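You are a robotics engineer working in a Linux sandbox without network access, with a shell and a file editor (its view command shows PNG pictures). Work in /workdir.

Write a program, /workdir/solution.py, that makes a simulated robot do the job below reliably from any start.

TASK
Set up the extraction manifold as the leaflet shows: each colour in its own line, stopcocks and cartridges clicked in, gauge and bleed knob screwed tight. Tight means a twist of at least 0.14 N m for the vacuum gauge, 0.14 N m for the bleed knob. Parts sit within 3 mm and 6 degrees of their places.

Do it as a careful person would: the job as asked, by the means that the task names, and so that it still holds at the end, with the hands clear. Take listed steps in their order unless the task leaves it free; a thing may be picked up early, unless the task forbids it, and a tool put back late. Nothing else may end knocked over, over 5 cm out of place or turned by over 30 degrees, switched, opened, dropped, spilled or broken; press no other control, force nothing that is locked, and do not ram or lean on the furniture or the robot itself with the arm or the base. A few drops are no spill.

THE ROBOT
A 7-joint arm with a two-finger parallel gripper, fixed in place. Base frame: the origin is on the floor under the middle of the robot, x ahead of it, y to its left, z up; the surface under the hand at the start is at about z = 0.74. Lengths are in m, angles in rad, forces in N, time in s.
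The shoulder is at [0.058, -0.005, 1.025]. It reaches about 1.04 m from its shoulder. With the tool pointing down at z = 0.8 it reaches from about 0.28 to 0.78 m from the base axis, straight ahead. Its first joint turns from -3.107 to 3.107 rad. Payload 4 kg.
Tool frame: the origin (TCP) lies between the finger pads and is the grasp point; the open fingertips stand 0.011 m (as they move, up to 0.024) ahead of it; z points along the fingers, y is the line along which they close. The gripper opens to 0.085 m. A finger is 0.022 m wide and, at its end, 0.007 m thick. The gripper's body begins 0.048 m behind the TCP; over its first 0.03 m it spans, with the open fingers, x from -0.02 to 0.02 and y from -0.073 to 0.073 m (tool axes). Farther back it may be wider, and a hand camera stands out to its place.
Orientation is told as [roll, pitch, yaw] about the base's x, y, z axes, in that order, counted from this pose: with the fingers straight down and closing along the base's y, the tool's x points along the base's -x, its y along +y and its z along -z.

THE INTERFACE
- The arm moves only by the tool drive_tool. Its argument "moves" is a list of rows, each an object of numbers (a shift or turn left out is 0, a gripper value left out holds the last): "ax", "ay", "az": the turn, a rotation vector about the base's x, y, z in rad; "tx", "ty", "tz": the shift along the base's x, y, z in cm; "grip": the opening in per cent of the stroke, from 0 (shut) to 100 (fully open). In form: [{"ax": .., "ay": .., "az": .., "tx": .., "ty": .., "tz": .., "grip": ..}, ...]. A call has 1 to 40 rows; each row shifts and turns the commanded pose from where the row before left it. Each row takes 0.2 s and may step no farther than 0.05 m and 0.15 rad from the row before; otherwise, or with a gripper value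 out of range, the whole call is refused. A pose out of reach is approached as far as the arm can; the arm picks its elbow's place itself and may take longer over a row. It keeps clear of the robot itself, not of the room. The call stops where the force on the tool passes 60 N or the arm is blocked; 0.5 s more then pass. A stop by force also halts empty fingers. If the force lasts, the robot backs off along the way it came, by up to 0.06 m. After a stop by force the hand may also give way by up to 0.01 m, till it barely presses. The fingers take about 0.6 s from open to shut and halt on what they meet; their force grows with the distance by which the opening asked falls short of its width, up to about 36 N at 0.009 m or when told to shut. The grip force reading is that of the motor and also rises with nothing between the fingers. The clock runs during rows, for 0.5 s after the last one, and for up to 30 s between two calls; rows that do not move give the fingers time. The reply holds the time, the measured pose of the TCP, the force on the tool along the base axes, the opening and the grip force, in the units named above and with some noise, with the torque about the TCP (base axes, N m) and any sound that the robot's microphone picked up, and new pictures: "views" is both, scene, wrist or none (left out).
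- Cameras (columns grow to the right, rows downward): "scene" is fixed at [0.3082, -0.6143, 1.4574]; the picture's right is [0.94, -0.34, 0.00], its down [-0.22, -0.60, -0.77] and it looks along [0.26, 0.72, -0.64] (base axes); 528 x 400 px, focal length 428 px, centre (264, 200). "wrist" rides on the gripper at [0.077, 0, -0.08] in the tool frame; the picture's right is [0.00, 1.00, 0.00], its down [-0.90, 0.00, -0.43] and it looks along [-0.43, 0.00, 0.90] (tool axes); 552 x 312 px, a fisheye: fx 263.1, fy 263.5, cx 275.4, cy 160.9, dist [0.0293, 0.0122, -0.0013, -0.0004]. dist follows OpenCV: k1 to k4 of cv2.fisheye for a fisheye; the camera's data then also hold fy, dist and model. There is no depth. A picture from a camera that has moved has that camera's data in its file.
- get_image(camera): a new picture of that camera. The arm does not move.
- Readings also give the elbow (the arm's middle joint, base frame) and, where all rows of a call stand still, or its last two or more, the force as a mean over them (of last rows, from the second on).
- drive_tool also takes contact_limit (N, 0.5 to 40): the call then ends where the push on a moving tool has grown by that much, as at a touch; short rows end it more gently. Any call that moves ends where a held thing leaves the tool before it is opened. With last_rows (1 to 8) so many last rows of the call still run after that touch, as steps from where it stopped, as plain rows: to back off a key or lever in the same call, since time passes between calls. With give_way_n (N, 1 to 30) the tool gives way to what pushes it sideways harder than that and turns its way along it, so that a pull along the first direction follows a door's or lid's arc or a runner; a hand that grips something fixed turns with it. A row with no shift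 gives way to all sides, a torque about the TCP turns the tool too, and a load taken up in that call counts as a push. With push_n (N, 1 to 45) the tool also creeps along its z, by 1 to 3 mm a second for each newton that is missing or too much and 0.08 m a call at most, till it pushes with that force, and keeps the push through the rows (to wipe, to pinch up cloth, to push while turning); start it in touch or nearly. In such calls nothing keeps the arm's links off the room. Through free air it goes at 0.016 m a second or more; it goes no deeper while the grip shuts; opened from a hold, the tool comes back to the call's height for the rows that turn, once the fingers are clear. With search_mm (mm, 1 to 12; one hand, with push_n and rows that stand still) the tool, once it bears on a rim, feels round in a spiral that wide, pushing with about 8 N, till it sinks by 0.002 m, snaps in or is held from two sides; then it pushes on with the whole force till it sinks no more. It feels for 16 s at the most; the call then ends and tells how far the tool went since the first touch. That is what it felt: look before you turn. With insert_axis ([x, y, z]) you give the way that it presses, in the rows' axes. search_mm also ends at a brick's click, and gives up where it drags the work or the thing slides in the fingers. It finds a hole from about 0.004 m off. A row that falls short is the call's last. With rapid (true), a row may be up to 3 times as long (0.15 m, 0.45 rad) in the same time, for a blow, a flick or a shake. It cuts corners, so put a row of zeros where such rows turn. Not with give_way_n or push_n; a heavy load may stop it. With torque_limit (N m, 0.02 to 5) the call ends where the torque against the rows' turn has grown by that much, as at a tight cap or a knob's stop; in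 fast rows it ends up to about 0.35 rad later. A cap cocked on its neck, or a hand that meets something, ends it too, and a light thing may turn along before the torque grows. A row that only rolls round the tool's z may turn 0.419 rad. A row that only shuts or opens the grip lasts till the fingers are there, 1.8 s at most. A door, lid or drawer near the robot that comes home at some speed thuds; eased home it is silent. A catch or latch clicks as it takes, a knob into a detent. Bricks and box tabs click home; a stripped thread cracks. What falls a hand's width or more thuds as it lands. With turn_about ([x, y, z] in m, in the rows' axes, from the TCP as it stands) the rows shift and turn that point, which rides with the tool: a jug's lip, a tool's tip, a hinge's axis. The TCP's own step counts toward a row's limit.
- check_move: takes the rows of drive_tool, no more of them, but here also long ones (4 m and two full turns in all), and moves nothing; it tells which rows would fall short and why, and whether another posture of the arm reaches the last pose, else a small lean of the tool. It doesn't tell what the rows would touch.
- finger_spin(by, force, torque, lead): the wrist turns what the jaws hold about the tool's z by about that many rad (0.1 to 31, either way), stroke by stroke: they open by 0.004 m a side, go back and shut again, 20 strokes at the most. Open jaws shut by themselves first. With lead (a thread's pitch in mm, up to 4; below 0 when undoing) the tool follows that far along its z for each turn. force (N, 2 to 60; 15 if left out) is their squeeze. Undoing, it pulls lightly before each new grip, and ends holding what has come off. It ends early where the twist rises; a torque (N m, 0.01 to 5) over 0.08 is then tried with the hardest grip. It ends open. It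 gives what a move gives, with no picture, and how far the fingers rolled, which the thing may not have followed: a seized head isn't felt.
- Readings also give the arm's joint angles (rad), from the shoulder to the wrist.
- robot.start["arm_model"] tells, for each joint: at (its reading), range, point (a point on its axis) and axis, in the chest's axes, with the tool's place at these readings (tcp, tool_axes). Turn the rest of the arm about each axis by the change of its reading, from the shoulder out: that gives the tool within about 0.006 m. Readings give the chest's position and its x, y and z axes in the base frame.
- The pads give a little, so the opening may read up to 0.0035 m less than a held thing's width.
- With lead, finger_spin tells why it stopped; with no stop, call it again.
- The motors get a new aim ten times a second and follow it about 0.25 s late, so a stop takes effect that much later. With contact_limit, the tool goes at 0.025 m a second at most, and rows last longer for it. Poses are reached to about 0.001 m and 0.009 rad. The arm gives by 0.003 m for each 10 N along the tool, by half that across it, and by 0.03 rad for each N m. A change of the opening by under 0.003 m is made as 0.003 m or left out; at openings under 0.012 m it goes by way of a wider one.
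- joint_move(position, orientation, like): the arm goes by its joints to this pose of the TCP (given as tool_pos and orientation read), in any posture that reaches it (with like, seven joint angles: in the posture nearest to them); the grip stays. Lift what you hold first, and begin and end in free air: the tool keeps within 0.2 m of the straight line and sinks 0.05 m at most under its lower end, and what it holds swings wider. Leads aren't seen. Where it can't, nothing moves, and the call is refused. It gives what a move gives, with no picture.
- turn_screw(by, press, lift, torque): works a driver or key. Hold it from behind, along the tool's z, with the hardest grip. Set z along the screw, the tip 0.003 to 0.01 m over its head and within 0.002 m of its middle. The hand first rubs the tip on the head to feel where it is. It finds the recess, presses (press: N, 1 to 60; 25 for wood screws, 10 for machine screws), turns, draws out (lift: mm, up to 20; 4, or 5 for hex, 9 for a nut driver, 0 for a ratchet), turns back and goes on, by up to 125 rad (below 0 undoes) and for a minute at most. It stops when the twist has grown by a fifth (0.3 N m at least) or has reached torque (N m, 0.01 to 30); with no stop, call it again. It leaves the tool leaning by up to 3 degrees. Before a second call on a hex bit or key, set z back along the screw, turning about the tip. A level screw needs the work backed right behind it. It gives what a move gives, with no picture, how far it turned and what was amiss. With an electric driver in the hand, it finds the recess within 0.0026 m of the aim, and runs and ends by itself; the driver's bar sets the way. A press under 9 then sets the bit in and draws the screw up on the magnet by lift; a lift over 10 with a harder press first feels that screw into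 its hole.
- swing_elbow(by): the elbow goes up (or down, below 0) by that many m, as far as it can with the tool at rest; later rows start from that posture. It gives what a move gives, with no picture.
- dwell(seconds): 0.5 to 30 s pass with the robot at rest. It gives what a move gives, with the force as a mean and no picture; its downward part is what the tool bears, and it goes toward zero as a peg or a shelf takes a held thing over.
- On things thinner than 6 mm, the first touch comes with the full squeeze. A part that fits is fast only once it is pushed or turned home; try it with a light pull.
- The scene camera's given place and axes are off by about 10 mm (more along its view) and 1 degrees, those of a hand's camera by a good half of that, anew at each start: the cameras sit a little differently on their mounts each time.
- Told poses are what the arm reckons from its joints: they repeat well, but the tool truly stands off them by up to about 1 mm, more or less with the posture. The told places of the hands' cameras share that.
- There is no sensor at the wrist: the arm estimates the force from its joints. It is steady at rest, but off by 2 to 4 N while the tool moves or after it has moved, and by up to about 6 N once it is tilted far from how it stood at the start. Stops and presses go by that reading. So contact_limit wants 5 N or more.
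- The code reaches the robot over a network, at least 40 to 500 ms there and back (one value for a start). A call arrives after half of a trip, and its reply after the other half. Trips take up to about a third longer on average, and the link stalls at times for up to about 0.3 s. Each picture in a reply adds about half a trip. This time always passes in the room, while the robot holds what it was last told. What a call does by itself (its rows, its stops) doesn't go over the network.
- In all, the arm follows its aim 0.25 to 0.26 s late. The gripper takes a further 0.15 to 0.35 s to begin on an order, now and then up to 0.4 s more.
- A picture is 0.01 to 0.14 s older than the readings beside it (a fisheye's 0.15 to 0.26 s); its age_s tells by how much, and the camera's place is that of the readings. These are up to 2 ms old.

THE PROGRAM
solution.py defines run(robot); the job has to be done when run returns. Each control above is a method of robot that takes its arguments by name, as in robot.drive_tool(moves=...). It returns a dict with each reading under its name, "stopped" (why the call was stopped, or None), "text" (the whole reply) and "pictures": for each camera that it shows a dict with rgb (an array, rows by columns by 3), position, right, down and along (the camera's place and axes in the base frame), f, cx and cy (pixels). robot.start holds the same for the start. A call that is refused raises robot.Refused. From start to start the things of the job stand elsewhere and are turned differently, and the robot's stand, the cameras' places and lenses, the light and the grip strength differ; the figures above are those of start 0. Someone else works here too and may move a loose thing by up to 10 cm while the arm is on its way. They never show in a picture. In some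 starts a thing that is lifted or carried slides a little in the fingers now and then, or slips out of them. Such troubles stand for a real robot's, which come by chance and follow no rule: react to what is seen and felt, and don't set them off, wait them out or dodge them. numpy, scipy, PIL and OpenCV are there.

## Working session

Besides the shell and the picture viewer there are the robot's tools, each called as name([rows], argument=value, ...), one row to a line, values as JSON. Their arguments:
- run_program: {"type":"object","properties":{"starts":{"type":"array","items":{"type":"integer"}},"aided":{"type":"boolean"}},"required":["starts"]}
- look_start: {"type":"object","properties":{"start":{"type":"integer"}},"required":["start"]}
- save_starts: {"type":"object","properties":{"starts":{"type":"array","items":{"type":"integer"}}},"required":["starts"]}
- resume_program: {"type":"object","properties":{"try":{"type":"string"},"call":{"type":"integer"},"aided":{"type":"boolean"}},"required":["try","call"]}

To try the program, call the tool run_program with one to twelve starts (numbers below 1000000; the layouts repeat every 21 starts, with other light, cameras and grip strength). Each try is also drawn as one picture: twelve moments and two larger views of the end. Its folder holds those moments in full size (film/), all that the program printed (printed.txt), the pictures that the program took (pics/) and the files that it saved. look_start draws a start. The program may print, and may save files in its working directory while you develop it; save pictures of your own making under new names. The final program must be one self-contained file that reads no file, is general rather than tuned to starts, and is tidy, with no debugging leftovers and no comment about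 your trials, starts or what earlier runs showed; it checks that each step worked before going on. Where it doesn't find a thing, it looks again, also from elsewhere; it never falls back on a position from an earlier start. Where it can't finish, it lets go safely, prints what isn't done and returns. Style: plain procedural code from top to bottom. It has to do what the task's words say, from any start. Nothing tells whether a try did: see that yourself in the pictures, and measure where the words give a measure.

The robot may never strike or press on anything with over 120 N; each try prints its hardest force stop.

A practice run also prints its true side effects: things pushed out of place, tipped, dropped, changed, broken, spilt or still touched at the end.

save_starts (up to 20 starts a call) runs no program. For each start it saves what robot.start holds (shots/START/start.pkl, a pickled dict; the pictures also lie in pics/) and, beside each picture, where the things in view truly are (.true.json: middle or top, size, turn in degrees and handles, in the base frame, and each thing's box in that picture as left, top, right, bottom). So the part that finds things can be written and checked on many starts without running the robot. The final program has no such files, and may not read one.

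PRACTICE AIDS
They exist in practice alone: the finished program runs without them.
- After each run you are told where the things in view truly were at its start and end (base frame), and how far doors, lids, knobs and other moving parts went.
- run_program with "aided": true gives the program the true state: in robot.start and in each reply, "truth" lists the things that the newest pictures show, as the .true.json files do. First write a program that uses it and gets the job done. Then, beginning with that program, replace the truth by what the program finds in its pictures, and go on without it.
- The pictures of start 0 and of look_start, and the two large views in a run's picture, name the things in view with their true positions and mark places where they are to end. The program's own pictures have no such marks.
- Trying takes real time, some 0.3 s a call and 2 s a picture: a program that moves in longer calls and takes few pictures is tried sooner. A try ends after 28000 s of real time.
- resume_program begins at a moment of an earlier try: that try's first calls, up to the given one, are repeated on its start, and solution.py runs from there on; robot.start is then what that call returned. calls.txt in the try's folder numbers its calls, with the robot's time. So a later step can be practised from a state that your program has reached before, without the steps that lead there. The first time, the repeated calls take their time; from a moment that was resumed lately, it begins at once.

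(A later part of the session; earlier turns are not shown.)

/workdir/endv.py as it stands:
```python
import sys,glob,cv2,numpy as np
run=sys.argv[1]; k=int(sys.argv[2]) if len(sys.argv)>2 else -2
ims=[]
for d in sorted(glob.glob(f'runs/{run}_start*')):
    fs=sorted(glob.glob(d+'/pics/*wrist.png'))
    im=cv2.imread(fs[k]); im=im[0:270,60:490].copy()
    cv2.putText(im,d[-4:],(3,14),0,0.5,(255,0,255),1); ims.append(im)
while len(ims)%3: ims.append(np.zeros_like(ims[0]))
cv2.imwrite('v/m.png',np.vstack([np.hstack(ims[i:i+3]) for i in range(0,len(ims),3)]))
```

run_program(starts=[6000,6001,6002,6003,6004,6005,6006,6007,6008,6009,6010,6011])

```text
start 6000: the program ran to its end; ended at 3124 s after 1266 calls; force stops 0; side effects: none; picture: runs/070_start6000/film.png
truly, at the start (base frame, m): glass vacuum chamber middle [0.589, 0.078, 0.794], turned -90.0 degrees; tube carrier middle [0.492, 0.371, 0.783], turned 89.0 degrees; chamber lid middle [0.418, 0.088, 0.76], turned -96.0 degrees; collection tube middle [0.683, 0.35, 0.784], turned -70.0 degrees; sample cup middle [0.669, -0.197, 0.764], turned -26.0 degrees; collection tube middle [0.652, 0.436, 0.784], turned -70.0 degrees; sample cup middle [0.345, -0.077, 0.764], turned 59.0 degrees; collection tube middle [0.699, 0.306, 0.784], turned -70.0 degrees; sample cup middle [0.414, -0.194, 0.764], turned 8.0 degrees; collection tube middle [0.668, 0.393, 0.784], turned -70.0 degrees; sample cup middle [0.594, -0.33, 0.754], turned 3.0 degrees; stopcock middle [0.679, 0.109, 0.746], turned -165.0 degrees; sorbent cartridge middle [0.654, 0.29, 0.779], turned -70.0 degrees; stopcock middle [0.505, -0.271, 0.746], turned 9.0 degrees; sorbent cartridge middle [0.638, 0.333, 0.779],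 turned -70.0 degrees; stopcock middle [0.501, -0.304, 0.746], turned 54.0 degrees
truly, at the end (base frame, m): glass vacuum chamber middle [0.589, 0.078, 0.794], turned -90.0 degrees; tube carrier middle [0.581, 0.108, 0.794], turned -90.0 degrees; chamber lid middle [0.581, 0.109, 0.861], turned -90.0 degrees; sample cup middle [0.581, 0.141, 0.969], turned 109.0 degrees; sample cup middle [0.582, 0.181, 0.969], turned 90.0 degrees; sample cup middle [0.582, 0.037, 0.969], turned 128.0 degrees; sample cup middle [0.582, 0.076, 0.969], turned 154.0 degrees; stopcock middle [0.577, 0.181, 0.879], turned -91.0 degrees; sorbent cartridge middle [0.581, 0.181, 0.924], turned -120.0 degrees; stopcock middle [0.577, 0.141, 0.879], turned -90.0 degrees; sorbent cartridge middle [0.581, 0.141, 0.924], turned -76.0 degrees; stopcock middle [0.577, 0.077, 0.879], turned -90.0 degrees; sorbent cartridge middle [0.581, 0.077, 0.924], turned -136.0 degrees; stopcock middle [0.578, 0.037, 0.879], turned -90.0 degrees; sorbent cartridge middle [0.581, 0.037, 0.924], turned -31.0 degrees; vacuum gauge middle [0.612, -0.05, 0.836], turned -74.0 degrees
Trouble with the stopcock of the green line: it slipped out of the fingers.
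Trouble with the cup of the green line: it slipped out of the fingers.
The manifold is set up.

start 6001: the program ran to its end; ended at 2062 s after 782 calls; force stops 0; side effects: none; picture: runs/070_start6001/film.png
truly, at the start (base frame, m): glass vacuum chamber middle [0.59, 0.061, 0.794], turned -92.0 degrees; tube carrier middle [0.387, 0.322, 0.783], turned 157.0 degrees; chamber lid middle [0.391, 0.027, 0.76], turned 175.0 degrees; collection tube middle [0.661, 0.339, 0.784], turned -62.0 degrees; sample cup middle [0.394, -0.351, 0.764], turned 58.0 degrees; collection tube middle [0.617, 0.42, 0.784], turned -62.0 degrees; sample cup middle [0.58, -0.131, 0.764], turned 16.0 degrees; collection tube middle [0.683, 0.298, 0.784], turned -62.0 degrees; sample cup middle [0.318, -0.133, 0.764], turned 72.0 degrees; collection tube middle [0.639, 0.379, 0.784], turned -62.0 degrees; sample cup middle [0.661, -0.427, 0.764], turned 143.0 degrees; stopcock middle [0.467, -0.341, 0.746], turned 158.0 degrees; sorbent cartridge middle [0.641, 0.276, 0.779], turned -62.0 degrees; stopcock middle [0.462, -0.192, 0.746], turned 77.0 degrees; sorbent cartridge middle [0.619, 0.316, 0.779], turned -62.0 degrees; stopcock middle [0.438, -0.272, 0.746], turned 85.0 degrees
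truly, at the end (base frame, m): glass vacuum chamber middle [0.59, 0.061, 0.794], turned -92.0 degrees; tube carrier middle [0.581, 0.093, 0.794], turned -92.0 degrees; chamber lid middle [0.581, 0.092, 0.861], turned -92.0 degrees; sample cup middle [0.58, 0.06, 0.969], turned 116.0 degrees; sample cup middle [0.583, 0.164, 0.969], turned 118.0 degrees; sample cup middle [0.579, 0.019, 0.969], turned 176.0 degrees; collection tube middle [0.578, 0.021, 0.797], turned -2.0 degrees; sample cup middle [0.583, 0.124, 0.969], turned -100.0 degrees; stopcock middle [0.58, 0.164, 0.879], turned -93.0 degrees; sorbent cartridge middle [0.584, 0.164, 0.924], turned -136.0 degrees; stopcock middle [0.579, 0.124, 0.879], turned -92.0 degrees; sorbent cartridge middle [0.583, 0.124, 0.924], turned 26.0 degrees; stopcock middle [0.577, 0.06, 0.879], turned -92.0 degrees; sorbent cartridge middle [0.58, 0.06, 0.924], turned -34.0 degrees; stopcock middle [0.575, 0.02, 0.879], turned -92.0 degrees; sorbent cartridge middle [0.579, 0.02, 0.924], turned -34.0 degrees
The manifold is set up.

start 6002: the program ran to its end; ended at 2148 s after 807 calls; force stops 0; side effects: none; picture: runs/070_start6002/film.png
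truly, at the start (base frame, m): glass vacuum chamber middle [0.589, -0.121, 0.794], turned -90.0 degrees; tube carrier middle [0.55, 0.177, 0.783], turned 107.0 degrees; chamber lid middle [0.383, -0.218, 0.76], turned 154.0 degrees; collection tube middle [0.739, 0.133, 0.784], turned -116.0 degrees; sample cup middle [0.696, -0.112, 0.764], turned -166.0 degrees; collection tube middle [0.779, 0.216, 0.784], turned -116.0 degrees; sample cup middle [0.666, -0.508, 0.764], turned 67.0 degrees; collection tube middle [0.719, 0.091, 0.784], turned -116.0 degrees; sample cup middle [0.426, -0.517, 0.764], turned -133.0 degrees; collection tube middle [0.759, 0.174, 0.784], turned -116.0 degrees; sample cup middle [0.68, -0.317, 0.764], turned 0.0 degrees; stopcock middle [0.499, -0.401, 0.746], turned -35.0 degrees; sorbent cartridge middle [0.675, 0.112, 0.779], turned -116.0 degrees; stopcock middle [0.609, -0.345, 0.77], turned -74.0 degrees; sorbent cartridge middle [0.695, 0.154, 0.779], turned -116.0 degrees; sorbent cartridge middle [0.735, 0.236, 0.779], turned -116.0 degrees
truly, at the end (base frame, m): glass vacuum chamber middle [0.576, -0.089, 0.794], turned -117.0 degrees; tube carrier middle [0.581, -0.057, 0.794], turned -116.0 degrees; chamber lid middle [0.582, -0.057, 0.861], turned -116.0 degrees; sample cup middle [0.614, 0.008, 0.969], turned -162.0 degrees; sample cup middle [0.596, -0.028, 0.969], turned 161.0 degrees; sample cup middle [0.55, -0.12, 0.969], turned -25.0 degrees; sample cup middle [0.57, -0.085, 0.969], turned 80.0 degrees; stopcock middle [0.611, 0.01, 0.879], turned -116.0 degrees; sorbent cartridge middle [0.614, 0.008, 0.924], turned -146.0 degrees; stopcock middle [0.593, -0.026, 0.879], turned -116.0 degrees; sorbent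 cartridge middle [0.596, -0.028, 0.924], turned -101.0 degrees; sorbent cartridge middle [0.569, -0.085, 0.924], turned -161.0 degrees; stopcock middle [0.547, -0.12, 0.879], turned -116.0 degrees; sorbent cartridge middle [0.55, -0.121, 0.924], turned -87.0 degrees; vacuum gauge middle [0.539, -0.215, 0.836], turned -108.0 degrees; bleed knob middle [0.478, -0.184, 0.835], turned -71.0 degrees
Trouble with the carrier: the fingers missed it.
The manifold is set up.

start 6003: the program ran to its end; ended at 2039 s after 804 calls; force stops 0; side effects: none; picture: runs/070_start6003/film.png
truly, at the start (base frame, m): glass vacuum chamber middle [0.764, 0.146, 0.794], turned -85.0 degrees; tube carrier middle [0.399, 0.196, 0.783], turned -169.0 degrees; chamber lid middle [0.478, -0.008, 0.76], turned -100.0 degrees; collection tube middle [0.633, 0.173, 0.784], turned -90.0 degrees; sample cup middle [0.357, -0.361, 0.764], turned -40.0 degrees; collection tube middle [0.633, 0.265, 0.784], turned -90.0 degrees; sample cup middle [0.484, -0.402, 0.764], turned -5.0 degrees; collection tube middle [0.634, 0.127, 0.784], turned -90.0 degrees; sample cup middle [0.631, -0.236, 0.764], turned -173.0 degrees; collection tube middle [0.633, 0.219, 0.784], turned -90.0 degrees; sample cup middle [0.494, -0.19, 0.764], turned -9.0 degrees; stopcock middle [0.649, -0.555, 0.746], turned 78.0 degrees; sorbent cartridge middle [0.586, 0.127, 0.779], turned -90.0 degrees; stopcock middle [0.48, -0.46, 0.746], turned 16.0 degrees; sorbent cartridge middle [0.585, 0.173, 0.779], turned -90.0 degrees; stopcock middle [0.664, -0.469, 0.746], turned -12.0 degrees
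truly, at the end (base frame, m): glass vacuum chamber middle [0.651, -0.042, 0.794], turned -117.0 degrees; tube carrier middle [0.656, -0.01, 0.794], turned -117.0 degrees; chamber lid middle [0.657, -0.01, 0.861], turned -117.0 degrees; sample cup middle [0.624, -0.073, 0.969], turned 53.0 degrees; sample cup middle [0.643, -0.038, 0.969], turned 44.0 degrees; sample cup middle [0.691, 0.055, 0.969], turned -110.0 degrees; collection tube middle [0.624, -0.074, 0.797], turned -42.0 degrees; sample cup middle [0.672, 0.019, 0.969], turned 128.0 degrees; stopcock middle [0.687, 0.056, 0.879], turned -117.0 degrees; sorbent cartridge middle [0.69, 0.054, 0.924], turned 168.0 degrees; stopcock middle [0.669, 0.02, 0.879], turned -117.0 degrees; sorbent cartridge middle [0.672, 0.019, 0.924], turned -117.0 degrees; stopcock middle [0.621, -0.072, 0.879], turned -117.0 degrees; sorbent cartridge middle [0.624, -0.073, 0.924], turned -87.0 degrees; vacuum gauge middle [0.612, -0.167, 0.836], turned 5.0 degrees; bleed knob middle [0.552, -0.135, 0.835], turned 39.0 degrees
The manifold is set up.

start 6004: the program ran to its end; ended at 2157 s after 755 calls; force stops 0; side effects: none; picture: runs/070_start6004/film.png
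truly, at the start (base frame, m): glass vacuum chamber middle [0.619, 0.036, 0.794], turned -91.0 degrees; tube carrier middle [0.784, 0.293, 0.783], turned 101.0 degrees; chamber lid middle [0.385, 0.065, 0.76], turned 176.0 degrees; collection tube middle [0.578, 0.312, 0.784], turned -71.0 degrees; sample cup middle [0.669, -0.194, 0.77], turned 48.0 degrees; collection tube middle [0.548, 0.399, 0.784], turned -71.0 degrees; sample cup middle [0.327, -0.327, 0.764], turned -94.0 degrees; collection tube middle [0.593, 0.269, 0.784], turned -71.0 degrees; sample cup middle [0.514, -0.235, 0.764], turned 121.0 degrees; collection tube middle [0.563, 0.356, 0.784], turned -71.0 degrees; sample cup middle [0.494, -0.293, 0.764], turned 51.0 degrees; stopcock middle [0.346, -0.062, 0.746], turned 152.0 degrees; sorbent cartridge middle [0.548, 0.253, 0.779], turned -71.0 degrees; stopcock middle [0.453, -0.215, 0.746], turned 114.0 degrees; sorbent cartridge middle [0.533, 0.296, 0.779], turned -71.0 degrees; stopcock middle [0.491, -0.056, 0.746], turned 61.0 degrees
truly, at the end (base frame, m): glass vacuum chamber middle [0.619, 0.036, 0.794], turned -91.0 degrees; tube carrier middle [0.612, 0.066, 0.794], turned -91.0 degrees; chamber lid middle [0.611, 0.067, 0.861], turned -91.0 degrees; sample cup middle [0.611, 0.034, 0.969], turned 2.0 degrees; sample cup middle [0.61, -0.005, 0.969], turned 42.0 degrees; sample cup middle [0.612, 0.139, 0.969], turned -165.0 degrees; sample cup middle [0.612, 0.098, 0.969], turned 162.0 degrees; stopcock middle [0.609, 0.139, 0.879], turned -92.0 degrees; sorbent cartridge middle [0.612, 0.139, 0.924], turned -136.0 degrees; stopcock middle [0.608, 0.099, 0.879], turned -92.0 degrees; sorbent cartridge middle [0.612, 0.099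, 0.924], turned -76.0 degrees; stopcock middle [0.607, 0.035, 0.879], turned -92.0 degrees; sorbent cartridge middle [0.61, 0.035, 0.924], turned -27.0 degrees; stopcock middle [0.606, -0.005, 0.879], turned -92.0 degrees; sorbent cartridge middle [0.61, -0.005, 0.924], turned -167.0 degrees; vacuum gauge middle [0.641, -0.093, 0.836], turned 129.0 degrees
The manifold is set up.

start 6005: the program ran to its end; ended at 2160 s after 850 calls; force stops 0; side effects: none; picture: runs/070_start6005/film.png
truly, at the start (base frame, m): glass vacuum chamber middle [0.716, 0.192, 0.794], turned 0.0 degrees; tube carrier middle [0.384, 0.38, 0.783], turned -125.0 degrees; chamber lid middle [0.394, 0.173, 0.76], turned -156.0 degrees; collection tube middle [0.599, 0.426, 0.784], turned -78.0 degrees; sample cup middle [0.337, -0.048, 0.764], turned 146.0 degrees; collection tube middle [0.579, 0.516, 0.784], turned -78.0 degrees; sample cup middle [0.469, -0.078, 0.764], turned -102.0 degrees; collection tube middle [0.609, 0.381, 0.784], turned -78.0 degrees; sample cup middle [0.654, -0.006, 0.764], turned 87.0 degrees; collection tube middle [0.589, 0.471, 0.784], turned -78.0 degrees; sample cup middle [0.676, -0.216, 0.764], turned -23.0 degrees; stopcock middle [0.578, 0.076, 0.746], turned 56.0 degrees; sorbent cartridge middle [0.562, 0.371, 0.779], turned -78.0 degrees; stopcock middle [0.689, -0.177, 0.746], turned -75.0 degrees; sorbent cartridge middle [0.552, 0.416, 0.779], turned -78.0 degrees; stopcock middle [0.642, -0.308, 0.746], turned 52.0 degrees
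truly, at the end (base frame, m): glass vacuum chamber middle [0.561, 0.191, 0.794], turned 0.0 degrees; tube carrier middle [0.528, 0.181, 0.794], turned -1.0 degrees; chamber lid middle [0.529, 0.182, 0.861], turned 0.0 degrees; sample cup middle [0.562, 0.182, 0.969], turned 177.0 degrees; sample cup middle [0.602, 0.182, 0.969], turned -87.0 degrees; sample cup middle [0.458, 0.183, 0.969], turned 116.0 degrees; sample cup middle [0.497, 0.183, 0.969], turned 112.0 degrees; stopcock middle [0.457, 0.179, 0.879], turned 0.0 degrees; sorbent cartridge middle [0.458, 0.183, 0.924], turned -108.0 degrees; stopcock middle [0.497, 0.179, 0.879], turned -1.0 degrees; sorbent cartridge middle [0.497, 0.183, 0.924], turned -124.0 degrees; stopcock middle [0.561, 0.178, 0.879], turned -1.0 degrees; sorbent cartridge middle [0.561, 0.182, 0.924], turned -17.0 degrees; stopcock middle [0.601, 0.178, 0.879], turned 0.0 degrees; sorbent cartridge middle [0.602, 0.182, 0.924], turned -105.0 degrees; vacuum gauge middle [0.69, 0.213, 0.836], turned -73.0 degrees
Trouble with the cup of the green line: it doesn't sit in its place.
The manifold is set up.

start 6006: the program ran to its end; ended at 2142 s after 844 calls; force stops 0; side effects: none; picture: runs/070_start6006/film.png
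truly, at the start (base frame, m): glass vacuum chamber middle [0.71, 0.253, 0.794], turned -5.0 degrees; tube carrier middle [0.412, 0.443, 0.783], turned 34.0 degrees; chamber lid middle [0.4, 0.221, 0.76], turned -104.0 degrees; collection tube middle [0.609, 0.431, 0.784], turned -91.0 degrees; sample cup middle [0.482, -0.249, 0.764], turned -78.0 degrees; collection tube middle [0.611, 0.523, 0.784], turned -91.0 degrees; sample cup middle [0.357, -0.059, 0.764], turned -176.0 degrees; collection tube middle [0.608, 0.385, 0.784], turned -91.0 degrees; sample cup middle [0.507, 0.013, 0.764], turned 62.0 degrees; collection tube middle [0.61, 0.477, 0.784], turned -91.0 degrees; sample cup middle [0.597, -0.285, 0.764], turned 108.0 degrees; stopcock middle [0.662, -0.04, 0.746], turned -13.0 degrees; sorbent cartridge middle [0.56, 0.386, 0.779], turned -91.0 degrees; stopcock middle [0.599, 0.015, 0.746], turned 122.0 degrees; sorbent cartridge middle [0.561, 0.432, 0.779], turned -91.0 degrees; stopcock middle [0.615, -0.225, 0.746], turned -94.0 degrees
truly, at the end (base frame, m): glass vacuum chamber middle [0.579, 0.19, 0.794], turned 44.0 degrees; tube carrier middle [0.561, 0.161, 0.794], turned 44.0 degrees; chamber lid middle [0.561, 0.162, 0.861], turned 44.0 degrees; collection tube middle [0.508, 0.111, 0.797], turned -105.0 degrees; sample cup middle [0.585, 0.184, 0.969], turned -33.0 degrees; sample cup middle [0.613, 0.213, 0.969], turned -117.0 degrees; sample cup middle [0.509, 0.112, 0.969], turned -178.0 degrees; sample cup middle [0.539, 0.139, 0.969], turned 93.0 degrees; stopcock middle [0.512, 0.109, 0.879], turned 45.0 degrees; sorbent cartridge middle [0.51, 0.112, 0.924], turned -135.0 degrees; stopcock middle [0.541, 0.137, 0.879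], turned 45.0 degrees; sorbent cartridge middle [0.539, 0.139, 0.924], turned -134.0 degrees; stopcock middle [0.587, 0.182, 0.879], turned 44.0 degrees; sorbent cartridge middle [0.584, 0.184, 0.924], turned -134.0 degrees; stopcock middle [0.615, 0.21, 0.879], turned 45.0 degrees; sorbent cartridge middle [0.613, 0.212, 0.924], turned -122.0 degrees
The manifold is set up.

start 6007: the program ran to its end; ended at 2280 s after 855 calls; force stops 0; side effects: none; picture: runs/070_start6007/film.png
truly, at the start (base frame, m): glass vacuum chamber middle [0.625, 0.134, 0.794], turned 93.0 degrees; tube carrier middle [0.423, 0.336, 0.783], turned 97.0 degrees; chamber lid middle [0.414, 0.141, 0.76], turned 16.0 degrees; collection tube middle [0.671, 0.412, 0.784], turned -79.0 degrees; sample cup middle [0.43, -0.087, 0.764], turned 36.0 degrees; collection tube middle [0.653, 0.502, 0.784], turned -79.0 degrees; sample cup middle [0.516, -0.172, 0.764], turned 167.0 degrees; collection tube middle [0.68, 0.367, 0.784], turned -79.0 degrees; sample cup middle [0.638, -0.277, 0.764], turned -160.0 degrees; collection tube middle [0.662, 0.457, 0.784], turned -79.0 degrees; sample cup middle [0.598, -0.373, 0.764], turned 24.0 degrees; stopcock middle [0.659, -0.029, 0.746], turned 47.0 degrees; sorbent cartridge middle [0.633, 0.358, 0.779], turned -79.0 degrees; stopcock middle [0.534, -0.096, 0.746], turned 26.0 degrees; sorbent cartridge middle [0.624, 0.403, 0.779], turned -79.0 degrees; stopcock middle [0.439, -0.002, 0.746], turned -59.0 degrees
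truly, at the end (base frame, m): glass vacuum chamber middle [0.621, 0.146, 0.794], turned 92.0 degrees; tube carrier middle [0.632, 0.115, 0.794], turned 92.0 degrees; chamber lid middle [0.631, 0.114, 0.861], turned 92.0 degrees; sample cup middle [0.629, 0.186, 0.969], turned 142.0 degrees; sample cup middle [0.63, 0.146, 0.969], turned -161.0 degrees; sample cup middle [0.634, 0.042, 0.969], turned -113.0 degrees; sample cup middle [0.632, 0.082, 0.969], turned 40.0 degrees; stopcock middle [0.636, 0.042, 0.879], turned 92.0 degrees; sorbent cartridge middle [0.633, 0.042, 0.924], turned -136.0 degrees; stopcock middle [0.635, 0.082, 0.879], turned 91.0 degrees; sorbent cartridge middle [0.632, 0.082, 0.924], turned -63.0 degrees; stopcock middle [0.633, 0.146, 0.879], turned 91.0 degrees; sorbent cartridge middle [0.63, 0.146, 0.924], turned -149.0 degrees; stopcock middle [0.632, 0.186, 0.879], turned 92.0 degrees; sorbent cartridge middle [0.629, 0.186, 0.924], turned -43.0 degrees; vacuum gauge middle [0.594, 0.273, 0.836], turned -167.0 degrees
The manifold is set up.

start 6008: the program ran to its end; ended at 2185 s after 775 calls; force stops 0; side effects: none; picture: runs/070_start6008/film.png
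truly, at the start (base frame, m): glass vacuum chamber middle [0.637, 0.107, 0.794], turned -91.0 degrees; tube carrier middle [0.449, 0.374, 0.783], turned -165.0 degrees; chamber lid middle [0.437, 0.128, 0.76], turned -177.0 degrees; collection tube middle [0.677, 0.361, 0.784], turned -102.0 degrees; sample cup middle [0.432, -0.022, 0.764], turned 119.0 degrees; collection tube middle [0.696, 0.451, 0.784], turned -102.0 degrees; sample cup middle [0.485, -0.269, 0.764], turned -14.0 degrees; collection tube middle [0.668, 0.316, 0.784], turned -102.0 degrees; sample cup middle [0.711, -0.341, 0.764], turned -29.0 degrees; collection tube middle [0.687, 0.406, 0.784], turned -102.0 degrees; sample cup middle [0.541, -0.362, 0.764], turned -110.0 degrees; stopcock middle [0.597, -0.09, 0.746], turned -176.0 degrees; sorbent cartridge middle [0.621, 0.325, 0.779], turned -102.0 degrees; stopcock middle [0.5, -0.214, 0.746], turned 149.0 degrees; sorbent cartridge middle [0.63, 0.37, 0.779], turned -102.0 degrees; stopcock middle [0.713, -0.243, 0.746], turned -35.0 degrees
truly, at the end (base frame, m): glass vacuum chamber middle [0.635, 0.116, 0.794], turned -92.0 degrees; tube carrier middle [0.627, 0.146, 0.794], turned -92.0 degrees; chamber lid middle [0.628, 0.148, 0.861], turned -92.0 degrees; sample cup middle [0.627, 0.116, 0.969], turned 131.0 degrees; sample cup middle [0.626, 0.076, 0.969], turned 104.0 degrees; sample cup middle [0.63, 0.22, 0.969], turned 44.0 degrees; sample cup middle [0.629, 0.181, 0.969], turned 8.0 degrees; stopcock middle [0.626, 0.22, 0.879], turned -92.0 degrees; sorbent cartridge middle [0.63, 0.22, 0.924], turned -137.0 degrees; stopcock middle [0.625, 0.18, 0.879], turned -92.0 degrees; sorbent cartridge middle [0.629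, 0.18, 0.924], turned -76.0 degrees; stopcock middle [0.623, 0.116, 0.879], turned -93.0 degrees; sorbent cartridge middle [0.627, 0.116, 0.924], turned -95.0 degrees; stopcock middle [0.622, 0.076, 0.879], turned -92.0 degrees; sorbent cartridge middle [0.625, 0.076, 0.924], turned -70.0 degrees; vacuum gauge middle [0.653, -0.013, 0.836], turned 100.0 degrees
The manifold is set up.

start 6009: the program ran to its end; ended at 2090 s after 827 calls; force stops 0; side effects: none; picture: runs/070_start6009/film.png
truly, at the start (base frame, m): glass vacuum chamber middle [0.66, 0.138, 0.794], turned 81.0 degrees; tube carrier middle [0.45, 0.391, 0.783], turned -143.0 degrees; chamber lid middle [0.445, 0.195, 0.76], turned 9.0 degrees; collection tube middle [0.663, 0.405, 0.784], turned -118.0 degrees; sample cup middle [0.418, -0.25, 0.764], turned 25.0 degrees; collection tube middle [0.705, 0.487, 0.784], turned -118.0 degrees; sample cup middle [0.536, 0.041, 0.764], turned 56.0 degrees; collection tube middle [0.641, 0.364, 0.784], turned -118.0 degrees; sample cup middle [0.722, -0.242, 0.764], turned -118.0 degrees; collection tube middle [0.684, 0.446, 0.784], turned -118.0 degrees; sample cup middle [0.405, 0.087, 0.764], turned 61.0 degrees; stopcock middle [0.541, -0.156, 0.746], turned -150.0 degrees; sorbent cartridge middle [0.599, 0.387, 0.779], turned -118.0 degrees; stopcock middle [0.745, -0.149, 0.746], turned -25.0 degrees; sorbent cartridge middle [0.62, 0.427, 0.779], turned -118.0 degrees; stopcock middle [0.562, -0.206, 0.746], turned 145.0 degrees
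truly, at the end (base frame, m): glass vacuum chamber middle [0.635, 0.123, 0.794], turned 89.0 degrees; tube carrier middle [0.643, 0.091, 0.794], turned 89.0 degrees; chamber lid middle [0.643, 0.092, 0.861], turned 89.0 degrees; sample cup middle [0.646, 0.165, 0.969], turned 145.0 degrees; sample cup middle [0.642, 0.02, 0.969], turned -95.0 degrees; sample cup middle [0.643, 0.06, 0.969], turned 166.0 degrees; sample cup middle [0.644, 0.125, 0.969], turned 60.0 degrees; stopcock middle [0.646, 0.02, 0.879], turned 90.0 degrees; sorbent cartridge middle [0.642, 0.02, 0.924], turned -151.0 degrees; stopcock middle [0.646, 0.06, 0.879], turned 88.0 degrees; sorbent cartridge middle [0.643, 0.06, 0.924], turned -76.0 degrees; stopcock middle [0.648, 0.124, 0.879], turned 89.0 degrees; sorbent cartridge middle [0.644, 0.124, 0.924], turned -154.0 degrees; stopcock middle [0.648, 0.164, 0.879], turned 90.0 degrees; sorbent cartridge middle [0.645, 0.164, 0.924], turned 130.0 degrees; vacuum gauge middle [0.614, 0.252, 0.836], turned 95.0 degrees
Trouble with the gauge: it slipped out of the fingers.
Trouble with the stopcock of the red line: it slipped out of the fingers.
The manifold is set up.

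start 6010: the program ran to its end; ended at 2485 s after 894 calls; force stops 0; side effects: none; picture: runs/070_start6010/film.png
truly, at the start (base frame, m): glass vacuum chamber middle [0.656, 0.146, 0.794], turned -82.0 degrees; tube carrier middle [0.422, 0.274, 0.783], turned -179.0 degrees; chamber lid middle [0.437, 0.12, 0.76], turned 157.0 degrees; collection tube middle [0.57, 0.419, 0.784], turned -88.0 degrees; sample cup middle [0.731, -0.202, 0.764], turned -35.0 degrees; collection tube middle [0.566, 0.511, 0.784], turned -88.0 degrees; sample cup middle [0.456, -0.039, 0.764], turned 49.0 degrees; collection tube middle [0.572, 0.373, 0.784], turned -88.0 degrees; sample cup middle [0.544, -0.065, 0.764], turned -40.0 degrees; collection tube middle [0.568, 0.465, 0.784], turned -88.0 degrees; sample cup middle [0.544, -0.166, 0.764], turned -130.0 degrees; stopcock middle [0.625, -0.281, 0.746], turned 29.0 degrees; sorbent cartridge middle [0.524, 0.371, 0.779], turned -88.0 degrees; stopcock middle [0.501, -0.109, 0.746], turned 26.0 degrees; sorbent cartridge middle [0.522, 0.417, 0.779], turned -88.0 degrees; stopcock middle [0.56, -0.316, 0.746], turned -143.0 degrees
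truly, at the end (base frame, m): glass vacuum chamber middle [0.656, 0.146, 0.794], turned -82.0 degrees; tube carrier middle [0.642, 0.174, 0.794], turned -82.0 degrees; chamber lid middle [0.644, 0.175, 0.861], turned -82.0 degrees; sample cup middle [0.633, 0.246, 0.969], turned -11.0 degrees; sample cup middle [0.655, 0.104, 0.969], turned 132.0 degrees; sample cup middle [0.639, 0.207, 0.969], turned 86.0 degrees; sample cup middle [0.649, 0.144, 0.969], turned -106.0 degrees; stopcock middle [0.63, 0.246, 0.879], turned -82.0 degrees; sorbent cartridge middle [0.633, 0.246, 0.924], turned -125.0 degrees; stopcock middle [0.635, 0.206, 0.879], turned -82.0 degrees; sorbent cartridge middle [0.639, 0.207, 0.924], turned -66.0 degrees; stopcock middle [0.645, 0.143, 0.879], turned -82.0 degrees; sorbent cartridge middle [0.649, 0.144, 0.924], turned -22.0 degrees; stopcock middle [0.651, 0.103, 0.879], turned -81.0 degrees; sorbent cartridge middle [0.655, 0.104, 0.924], turned 173.0 degrees; vacuum gauge middle [0.698, 0.022, 0.836], turned -13.0 degrees
Trouble with the bleed knob: it slipped out of the fingers.
The manifold is set up.

start 6011: the program ran to its end; ended at 2414 s after 863 calls; force stops 0; side effects: none; picture: runs/070_start6011/film.png
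truly, at the start (base frame, m): glass vacuum chamber middle [0.609, 0.083, 0.794], turned 85.0 degrees; tube carrier middle [0.426, 0.342, 0.783], turned 135.0 degrees; chamber lid middle [0.35, 0.096, 0.76], turned -103.0 degrees; collection tube middle [0.694, 0.357, 0.784], turned -77.0 degrees; sample cup middle [0.487, -0.114, 0.764], turned -179.0 degrees; collection tube middle [0.674, 0.447, 0.784], turned -77.0 degrees; sample cup middle [0.646, -0.375, 0.764], turned 21.0 degrees; collection tube middle [0.704, 0.312, 0.784], turned -77.0 degrees; sample cup middle [0.687, -0.248, 0.754], turned -65.0 degrees; collection tube middle [0.684, 0.402, 0.784], turned -77.0 degrees; sample cup middle [0.488, -0.274, 0.764], turned 106.0 degrees; stopcock middle [0.461, -0.189, 0.746], turned -66.0 degrees; sorbent cartridge middle [0.657, 0.302, 0.779], turned -77.0 degrees; stopcock middle [0.421, -0.084, 0.75], turned 85.0 degrees; sorbent cartridge middle [0.647, 0.347, 0.779], turned -77.0 degrees; stopcock middle [0.379, -0.076, 0.75], turned 124.0 degrees
truly, at the end (base frame, m): glass vacuum chamber middle [0.609, 0.084, 0.794], turned 85.0 degrees; tube carrier middle [0.615, 0.051, 0.794], turned 85.0 degrees; chamber lid middle [0.615, 0.051, 0.861], turned 85.0 degrees; sample cup middle [0.612, 0.019, 0.969], turned -93.0 degrees; sample cup middle [0.608, -0.021, 0.969], turned 75.0 degrees; sample cup middle [0.621, 0.123, 0.969], turned -134.0 degrees; sample cup middle [0.618, 0.083, 0.969], turned 145.0 degrees; stopcock middle [0.612, -0.021, 0.879], turned 85.0 degrees; sorbent cartridge middle [0.609, -0.021, 0.924], turned -140.0 degrees; stopcock middle [0.615, 0.019, 0.879], turned 84.0 degrees; sorbent cartridge middle [0.612, 0.019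, 0.924], turned -82.0 degrees; stopcock middle [0.621, 0.083, 0.879], turned 85.0 degrees; sorbent cartridge middle [0.618, 0.083, 0.924], turned -80.0 degrees; stopcock middle [0.624, 0.123, 0.879], turned 86.0 degrees; sorbent cartridge middle [0.621, 0.123, 0.924], turned -35.0 degrees; vacuum gauge middle [0.597, 0.214, 0.836], turned -49.0 degrees
The manifold is set up.
```

```bash
cd /workdir && sed -i "s|fs=sorted(glob.glob(d+'/pics/\*wrist.png'))|fs=sorted(glob.glob(d+'/pics/*wrist.png'),key=lambda f:int(f.split('/')[-1].split('_')[0]))|" endv.py && python3 endv.py 070 -2 && cp v/m.png v/end070.png; ls runs/070_start6005/pics | grep png | sort -n | tail -45 | tr '\n' ' '
```

```text
730_wrist.png 732_wrist.png 741_wrist.png 743_wrist.png 746_wrist.png 754_wrist.png 756_wrist.png 766_wrist.png 768_wrist.png 771_wrist.png 779_wrist.png 781_wrist.png 787_wrist.png 790_wrist.png 792_wrist.png 795_wrist.png 803_wrist.png 805_wrist.png 813_wrist.png 817_wrist.png 819_wrist.png 822_wrist.png 830_wrist.png 832_wrist.png 837_wrist.png 842_wrist.png 848_wrist.png 850_wrist.png 852_wrist.png 856_wrist.png 858_wrist.png 861_wrist.png 868_wrist.png 870_wrist.png 877_wrist.png 880_wrist.png 882_wrist.png 885_wrist.png 893_wrist.png 895_wrist.png 901_wrist.png 903_wrist.png 905_wrist.png 907_wrist.png 909_wrist.png 
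```

View /workdir/v/end070.png

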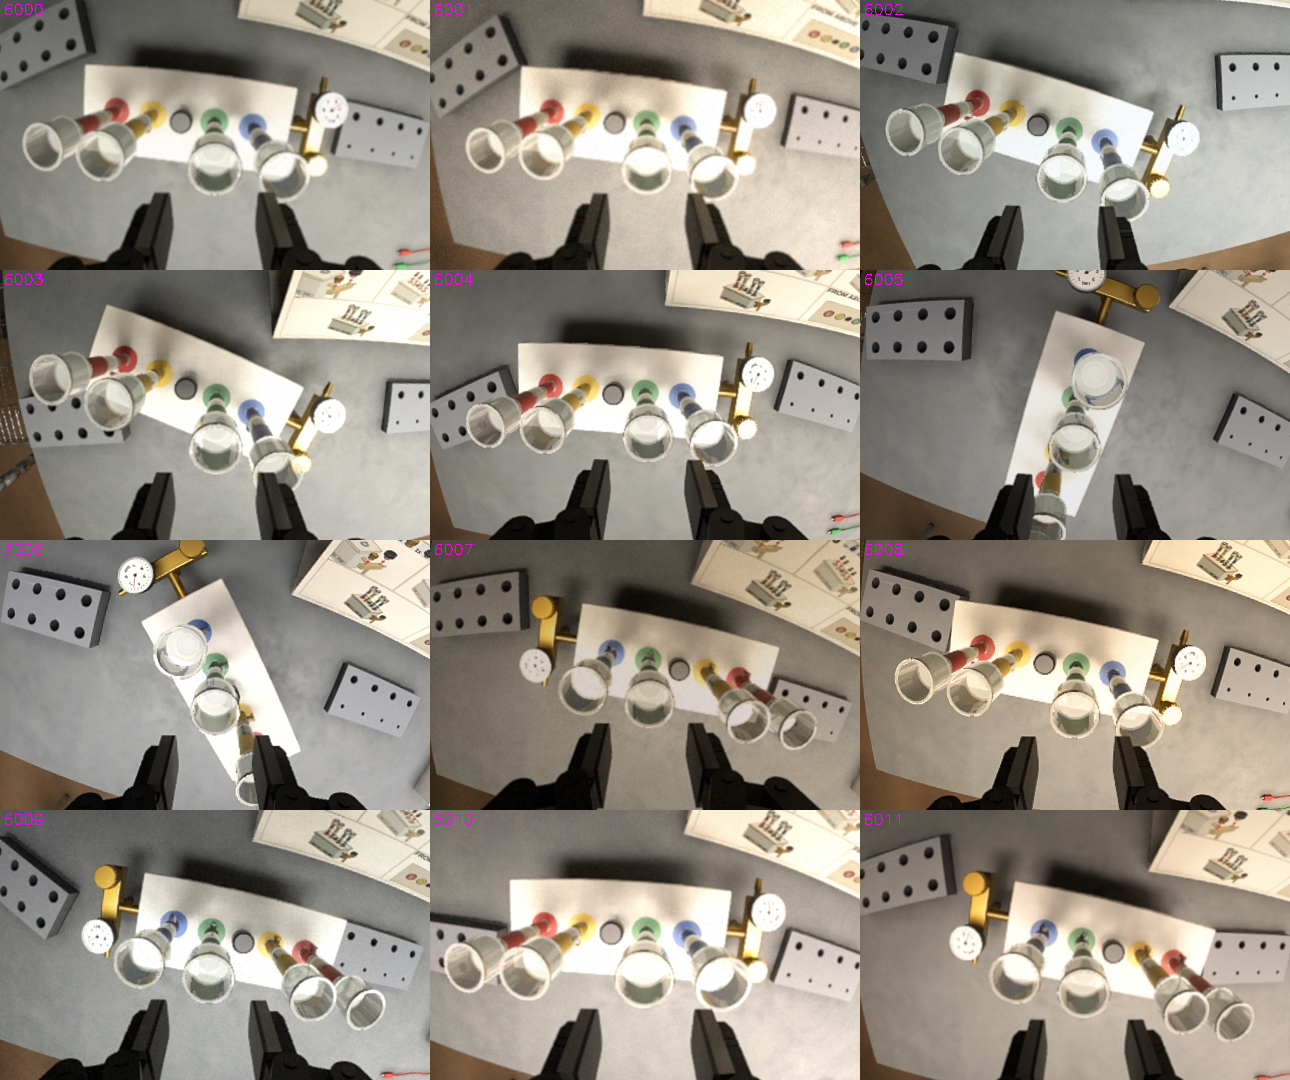

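```bash
cd /workdir && md5sum solution.py && ls runs | tail -14 && for s in 6002 6005 6000; do echo == $s; cat runs/070_start$s/printed.txt; done; cat mont.py
```

```text
b46f43832a0aa9167efab3291f86b8c3  solution.py
069_start5021
069_start5024
070_start6000
070_start6001
070_start6002
070_start6003
070_start6004
070_start6005
070_start6006
070_start6007
070_start6008
070_start6009
070_start6010
070_start6011
== 6002
Trouble with the carrier: the fingers missed it.
The manifold is set up.
== 6005
Trouble with the cup of the green line: it doesn't sit in its place.
The manifold is set up.
== 6000
Trouble with the stopcock of the green line: it slipped out of the fingers.
Trouble with the cup of the green line: it slipped out of the fingers.
The manifold is set up.
import sys,cv2,numpy as np,glob
def mont(files,out,cols=3,scale=1,rot=False):
    ims=[]
    for f in files:
        im=cv2.imread(f)
        if rot: im=im[::-1,::-1].copy()
        if scale!=1: im=cv2.resize(im,None,fx=scale,fy=scale,interpolation=cv2.INTER_CUBIC)
        cv2.putText(im,f.split('/')[-1][:-4],(3,14),0,0.45,(255,0,255),1); ims.append(im)
    h=max(i.shape[0] for i in ims); w=max(i.shape[1] for i in ims)
    ims=[cv2.copyMakeBorder(i,0,h-i.shape[0],0,w-i.shape[1],0) for i in ims]
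    while len(ims)%cols: ims.append(np.zeros_like(ims[0]))
    cv2.imwrite(out,np.vstack([np.hstack(ims[i:i+cols]) for i in range(0,len(ims),cols)]))
if __name__=='__main__':
    mont(sys.argv[4:],'v/m.png',int(sys.argv[1]),float(sys.argv[2]),sys.argv[3]=='r')
```

```bash
cd /workdir && ls runs/070_start6005/pics | grep png | awk -F_ '$1>=800 && $1<=900' | tr '\n' ' '; echo; sed -n 815,875p runs/070_start6005/calls.txt | cut -c1-200; echo; grep -n "missed" src/*.py; head -60 runs/070_start6002/calls.txt | cut -c1-160
```

```text
803_wrist.png 805_wrist.png 813_wrist.png 817_wrist.png 819_wrist.png 822_wrist.png 830_wrist.png 832_wrist.png 837_wrist.png 842_wrist.png 848_wrist.png 850_wrist.png 852_wrist.png 856_wrist.png 858_wrist.png 861_wrist.png 868_wrist.png 870_wrist.png 877_wrist.png 880_wrist.png 882_wrist.png 885_wrist.png 893_wrist.png 895_wrist.png 
815 2100.6 s drive_tool
816 2101.6 s drive_tool
817 2102.4 s drive_tool
818 2105.9 s joint_move
819 2107.7 s drive_tool
820 2108.5 s drive_tool
821 2115.3 s joint_move
822 2116.1 s drive_tool
823 2117.2 s drive_tool
824 2121.3 s joint_move
825 2122.1 s drive_tool
826 2123.5 s drive_tool
827 2124.2 s drive_tool
828 2125.8 s drive_tool
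829 2127.7 s drive_tool
830 2129.1 s drive_tool
831 2136.0 s drive_tool
832 2136.8 s drive_tool
833 2137.5 s drive_tool
834 2139.2 s drive_tool
835 2140.0 s drive_tool
836 2141.4 s drive_tool
837 2144.6 s drive_tool
838 2145.8 s drive_tool
839 2146.9 s drive_tool
840 2148.2 s drive_tool
841 2148.9 s drive_tool
842 2151.1 s joint_move
843 2151.9 s drive_tool
844 2153.2 s drive_tool
845 2154.0 s drive_tool
846 2155.2 s drive_tool
847 2155.9 s drive_tool
848 2157.2 s drive_tool
849 2158.0 s drive_tool
850 2159.5 s drive_tool

src/d_motion.py:15:#   fallen, missed              the parts that may rest in any way, and the grips that were tried in vain
src/d_motion.py:68:        state["missed"].clear()
src/f_job.py:105:        merit = ease(way.tool, 0.06) - way.drawback - 2 * state["missed"][name, number]
src/f_job.py:141:    state["missed"][name, number] += 1
src/f_job.py:151:        raise Stuck("the fingers missed it")
src/f_job.py:153:        state["missed"].clear()
src/f_job.py:663:    state.update(robot=robot, things={}, on={}, fallen=set(), missed=collections.Counter(), held=None,
1 7.5 s joint_move
2 8.3 s drive_tool
3 13.8 s joint_move
4 14.7 s drive_tool
5 17.0 s joint_move
6 17.9 s drive_tool
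7 20.3 s joint_move
8 21.2 s drive_tool
9 23.8 s joint_move
10 24.8 s drive_tool
11 27.2 s joint_move
12 28.1 s drive_tool
13 29.8 s joint_move
14 31.1 s joint_move
15 32.5 s joint_move
16 33.5 s drive_tool
17 35.3 s drive_tool
18 36.3 s drive_tool
19 37.2 s drive_tool
20 40.7 s joint_move
21 41.6 s drive_tool
22 43.9 s joint_move
23 44.8 s drive_tool
24 47.2 s joint_move
25 48.2 s drive_tool
26 50.9 s joint_move
27 51.8 s drive_tool
28 53.9 s joint_move
29 54.8 s drive_tool
30 56.8 s joint_move
31 57.8 s drive_tool
32 85.1 s joint_move
33 86.0 s drive_tool
34 96.5 s joint_move
35 97.4 s drive_tool
36 114.0 s joint_move
37 115.1 s drive_tool
38 116.0 s drive_tool
39 122.0 s joint_move
40 122.9 s drive_tool
41 124.0 s drive_tool
42 129.4 s joint_move
43 130.3 s drive_tool
44 131.2 s drive_tool
45 132.5 s drive_tool
46 142.3 s joint_move
47 143.4 s drive_tool
48 144.3 s drive_tool
49 150.4 s joint_move
50 151.2 s drive_tool
51 172.3 s drive_tool
52 187.3 s joint_move
53 188.4 s drive_tool
54 189.3 s drive_tool
55 199.2 s joint_move
56 200.1 s drive_tool
57 210.2 s joint_move
58 211.1 s drive_tool
59 221.0 s joint_move
60 221.9 s drive_tool
```

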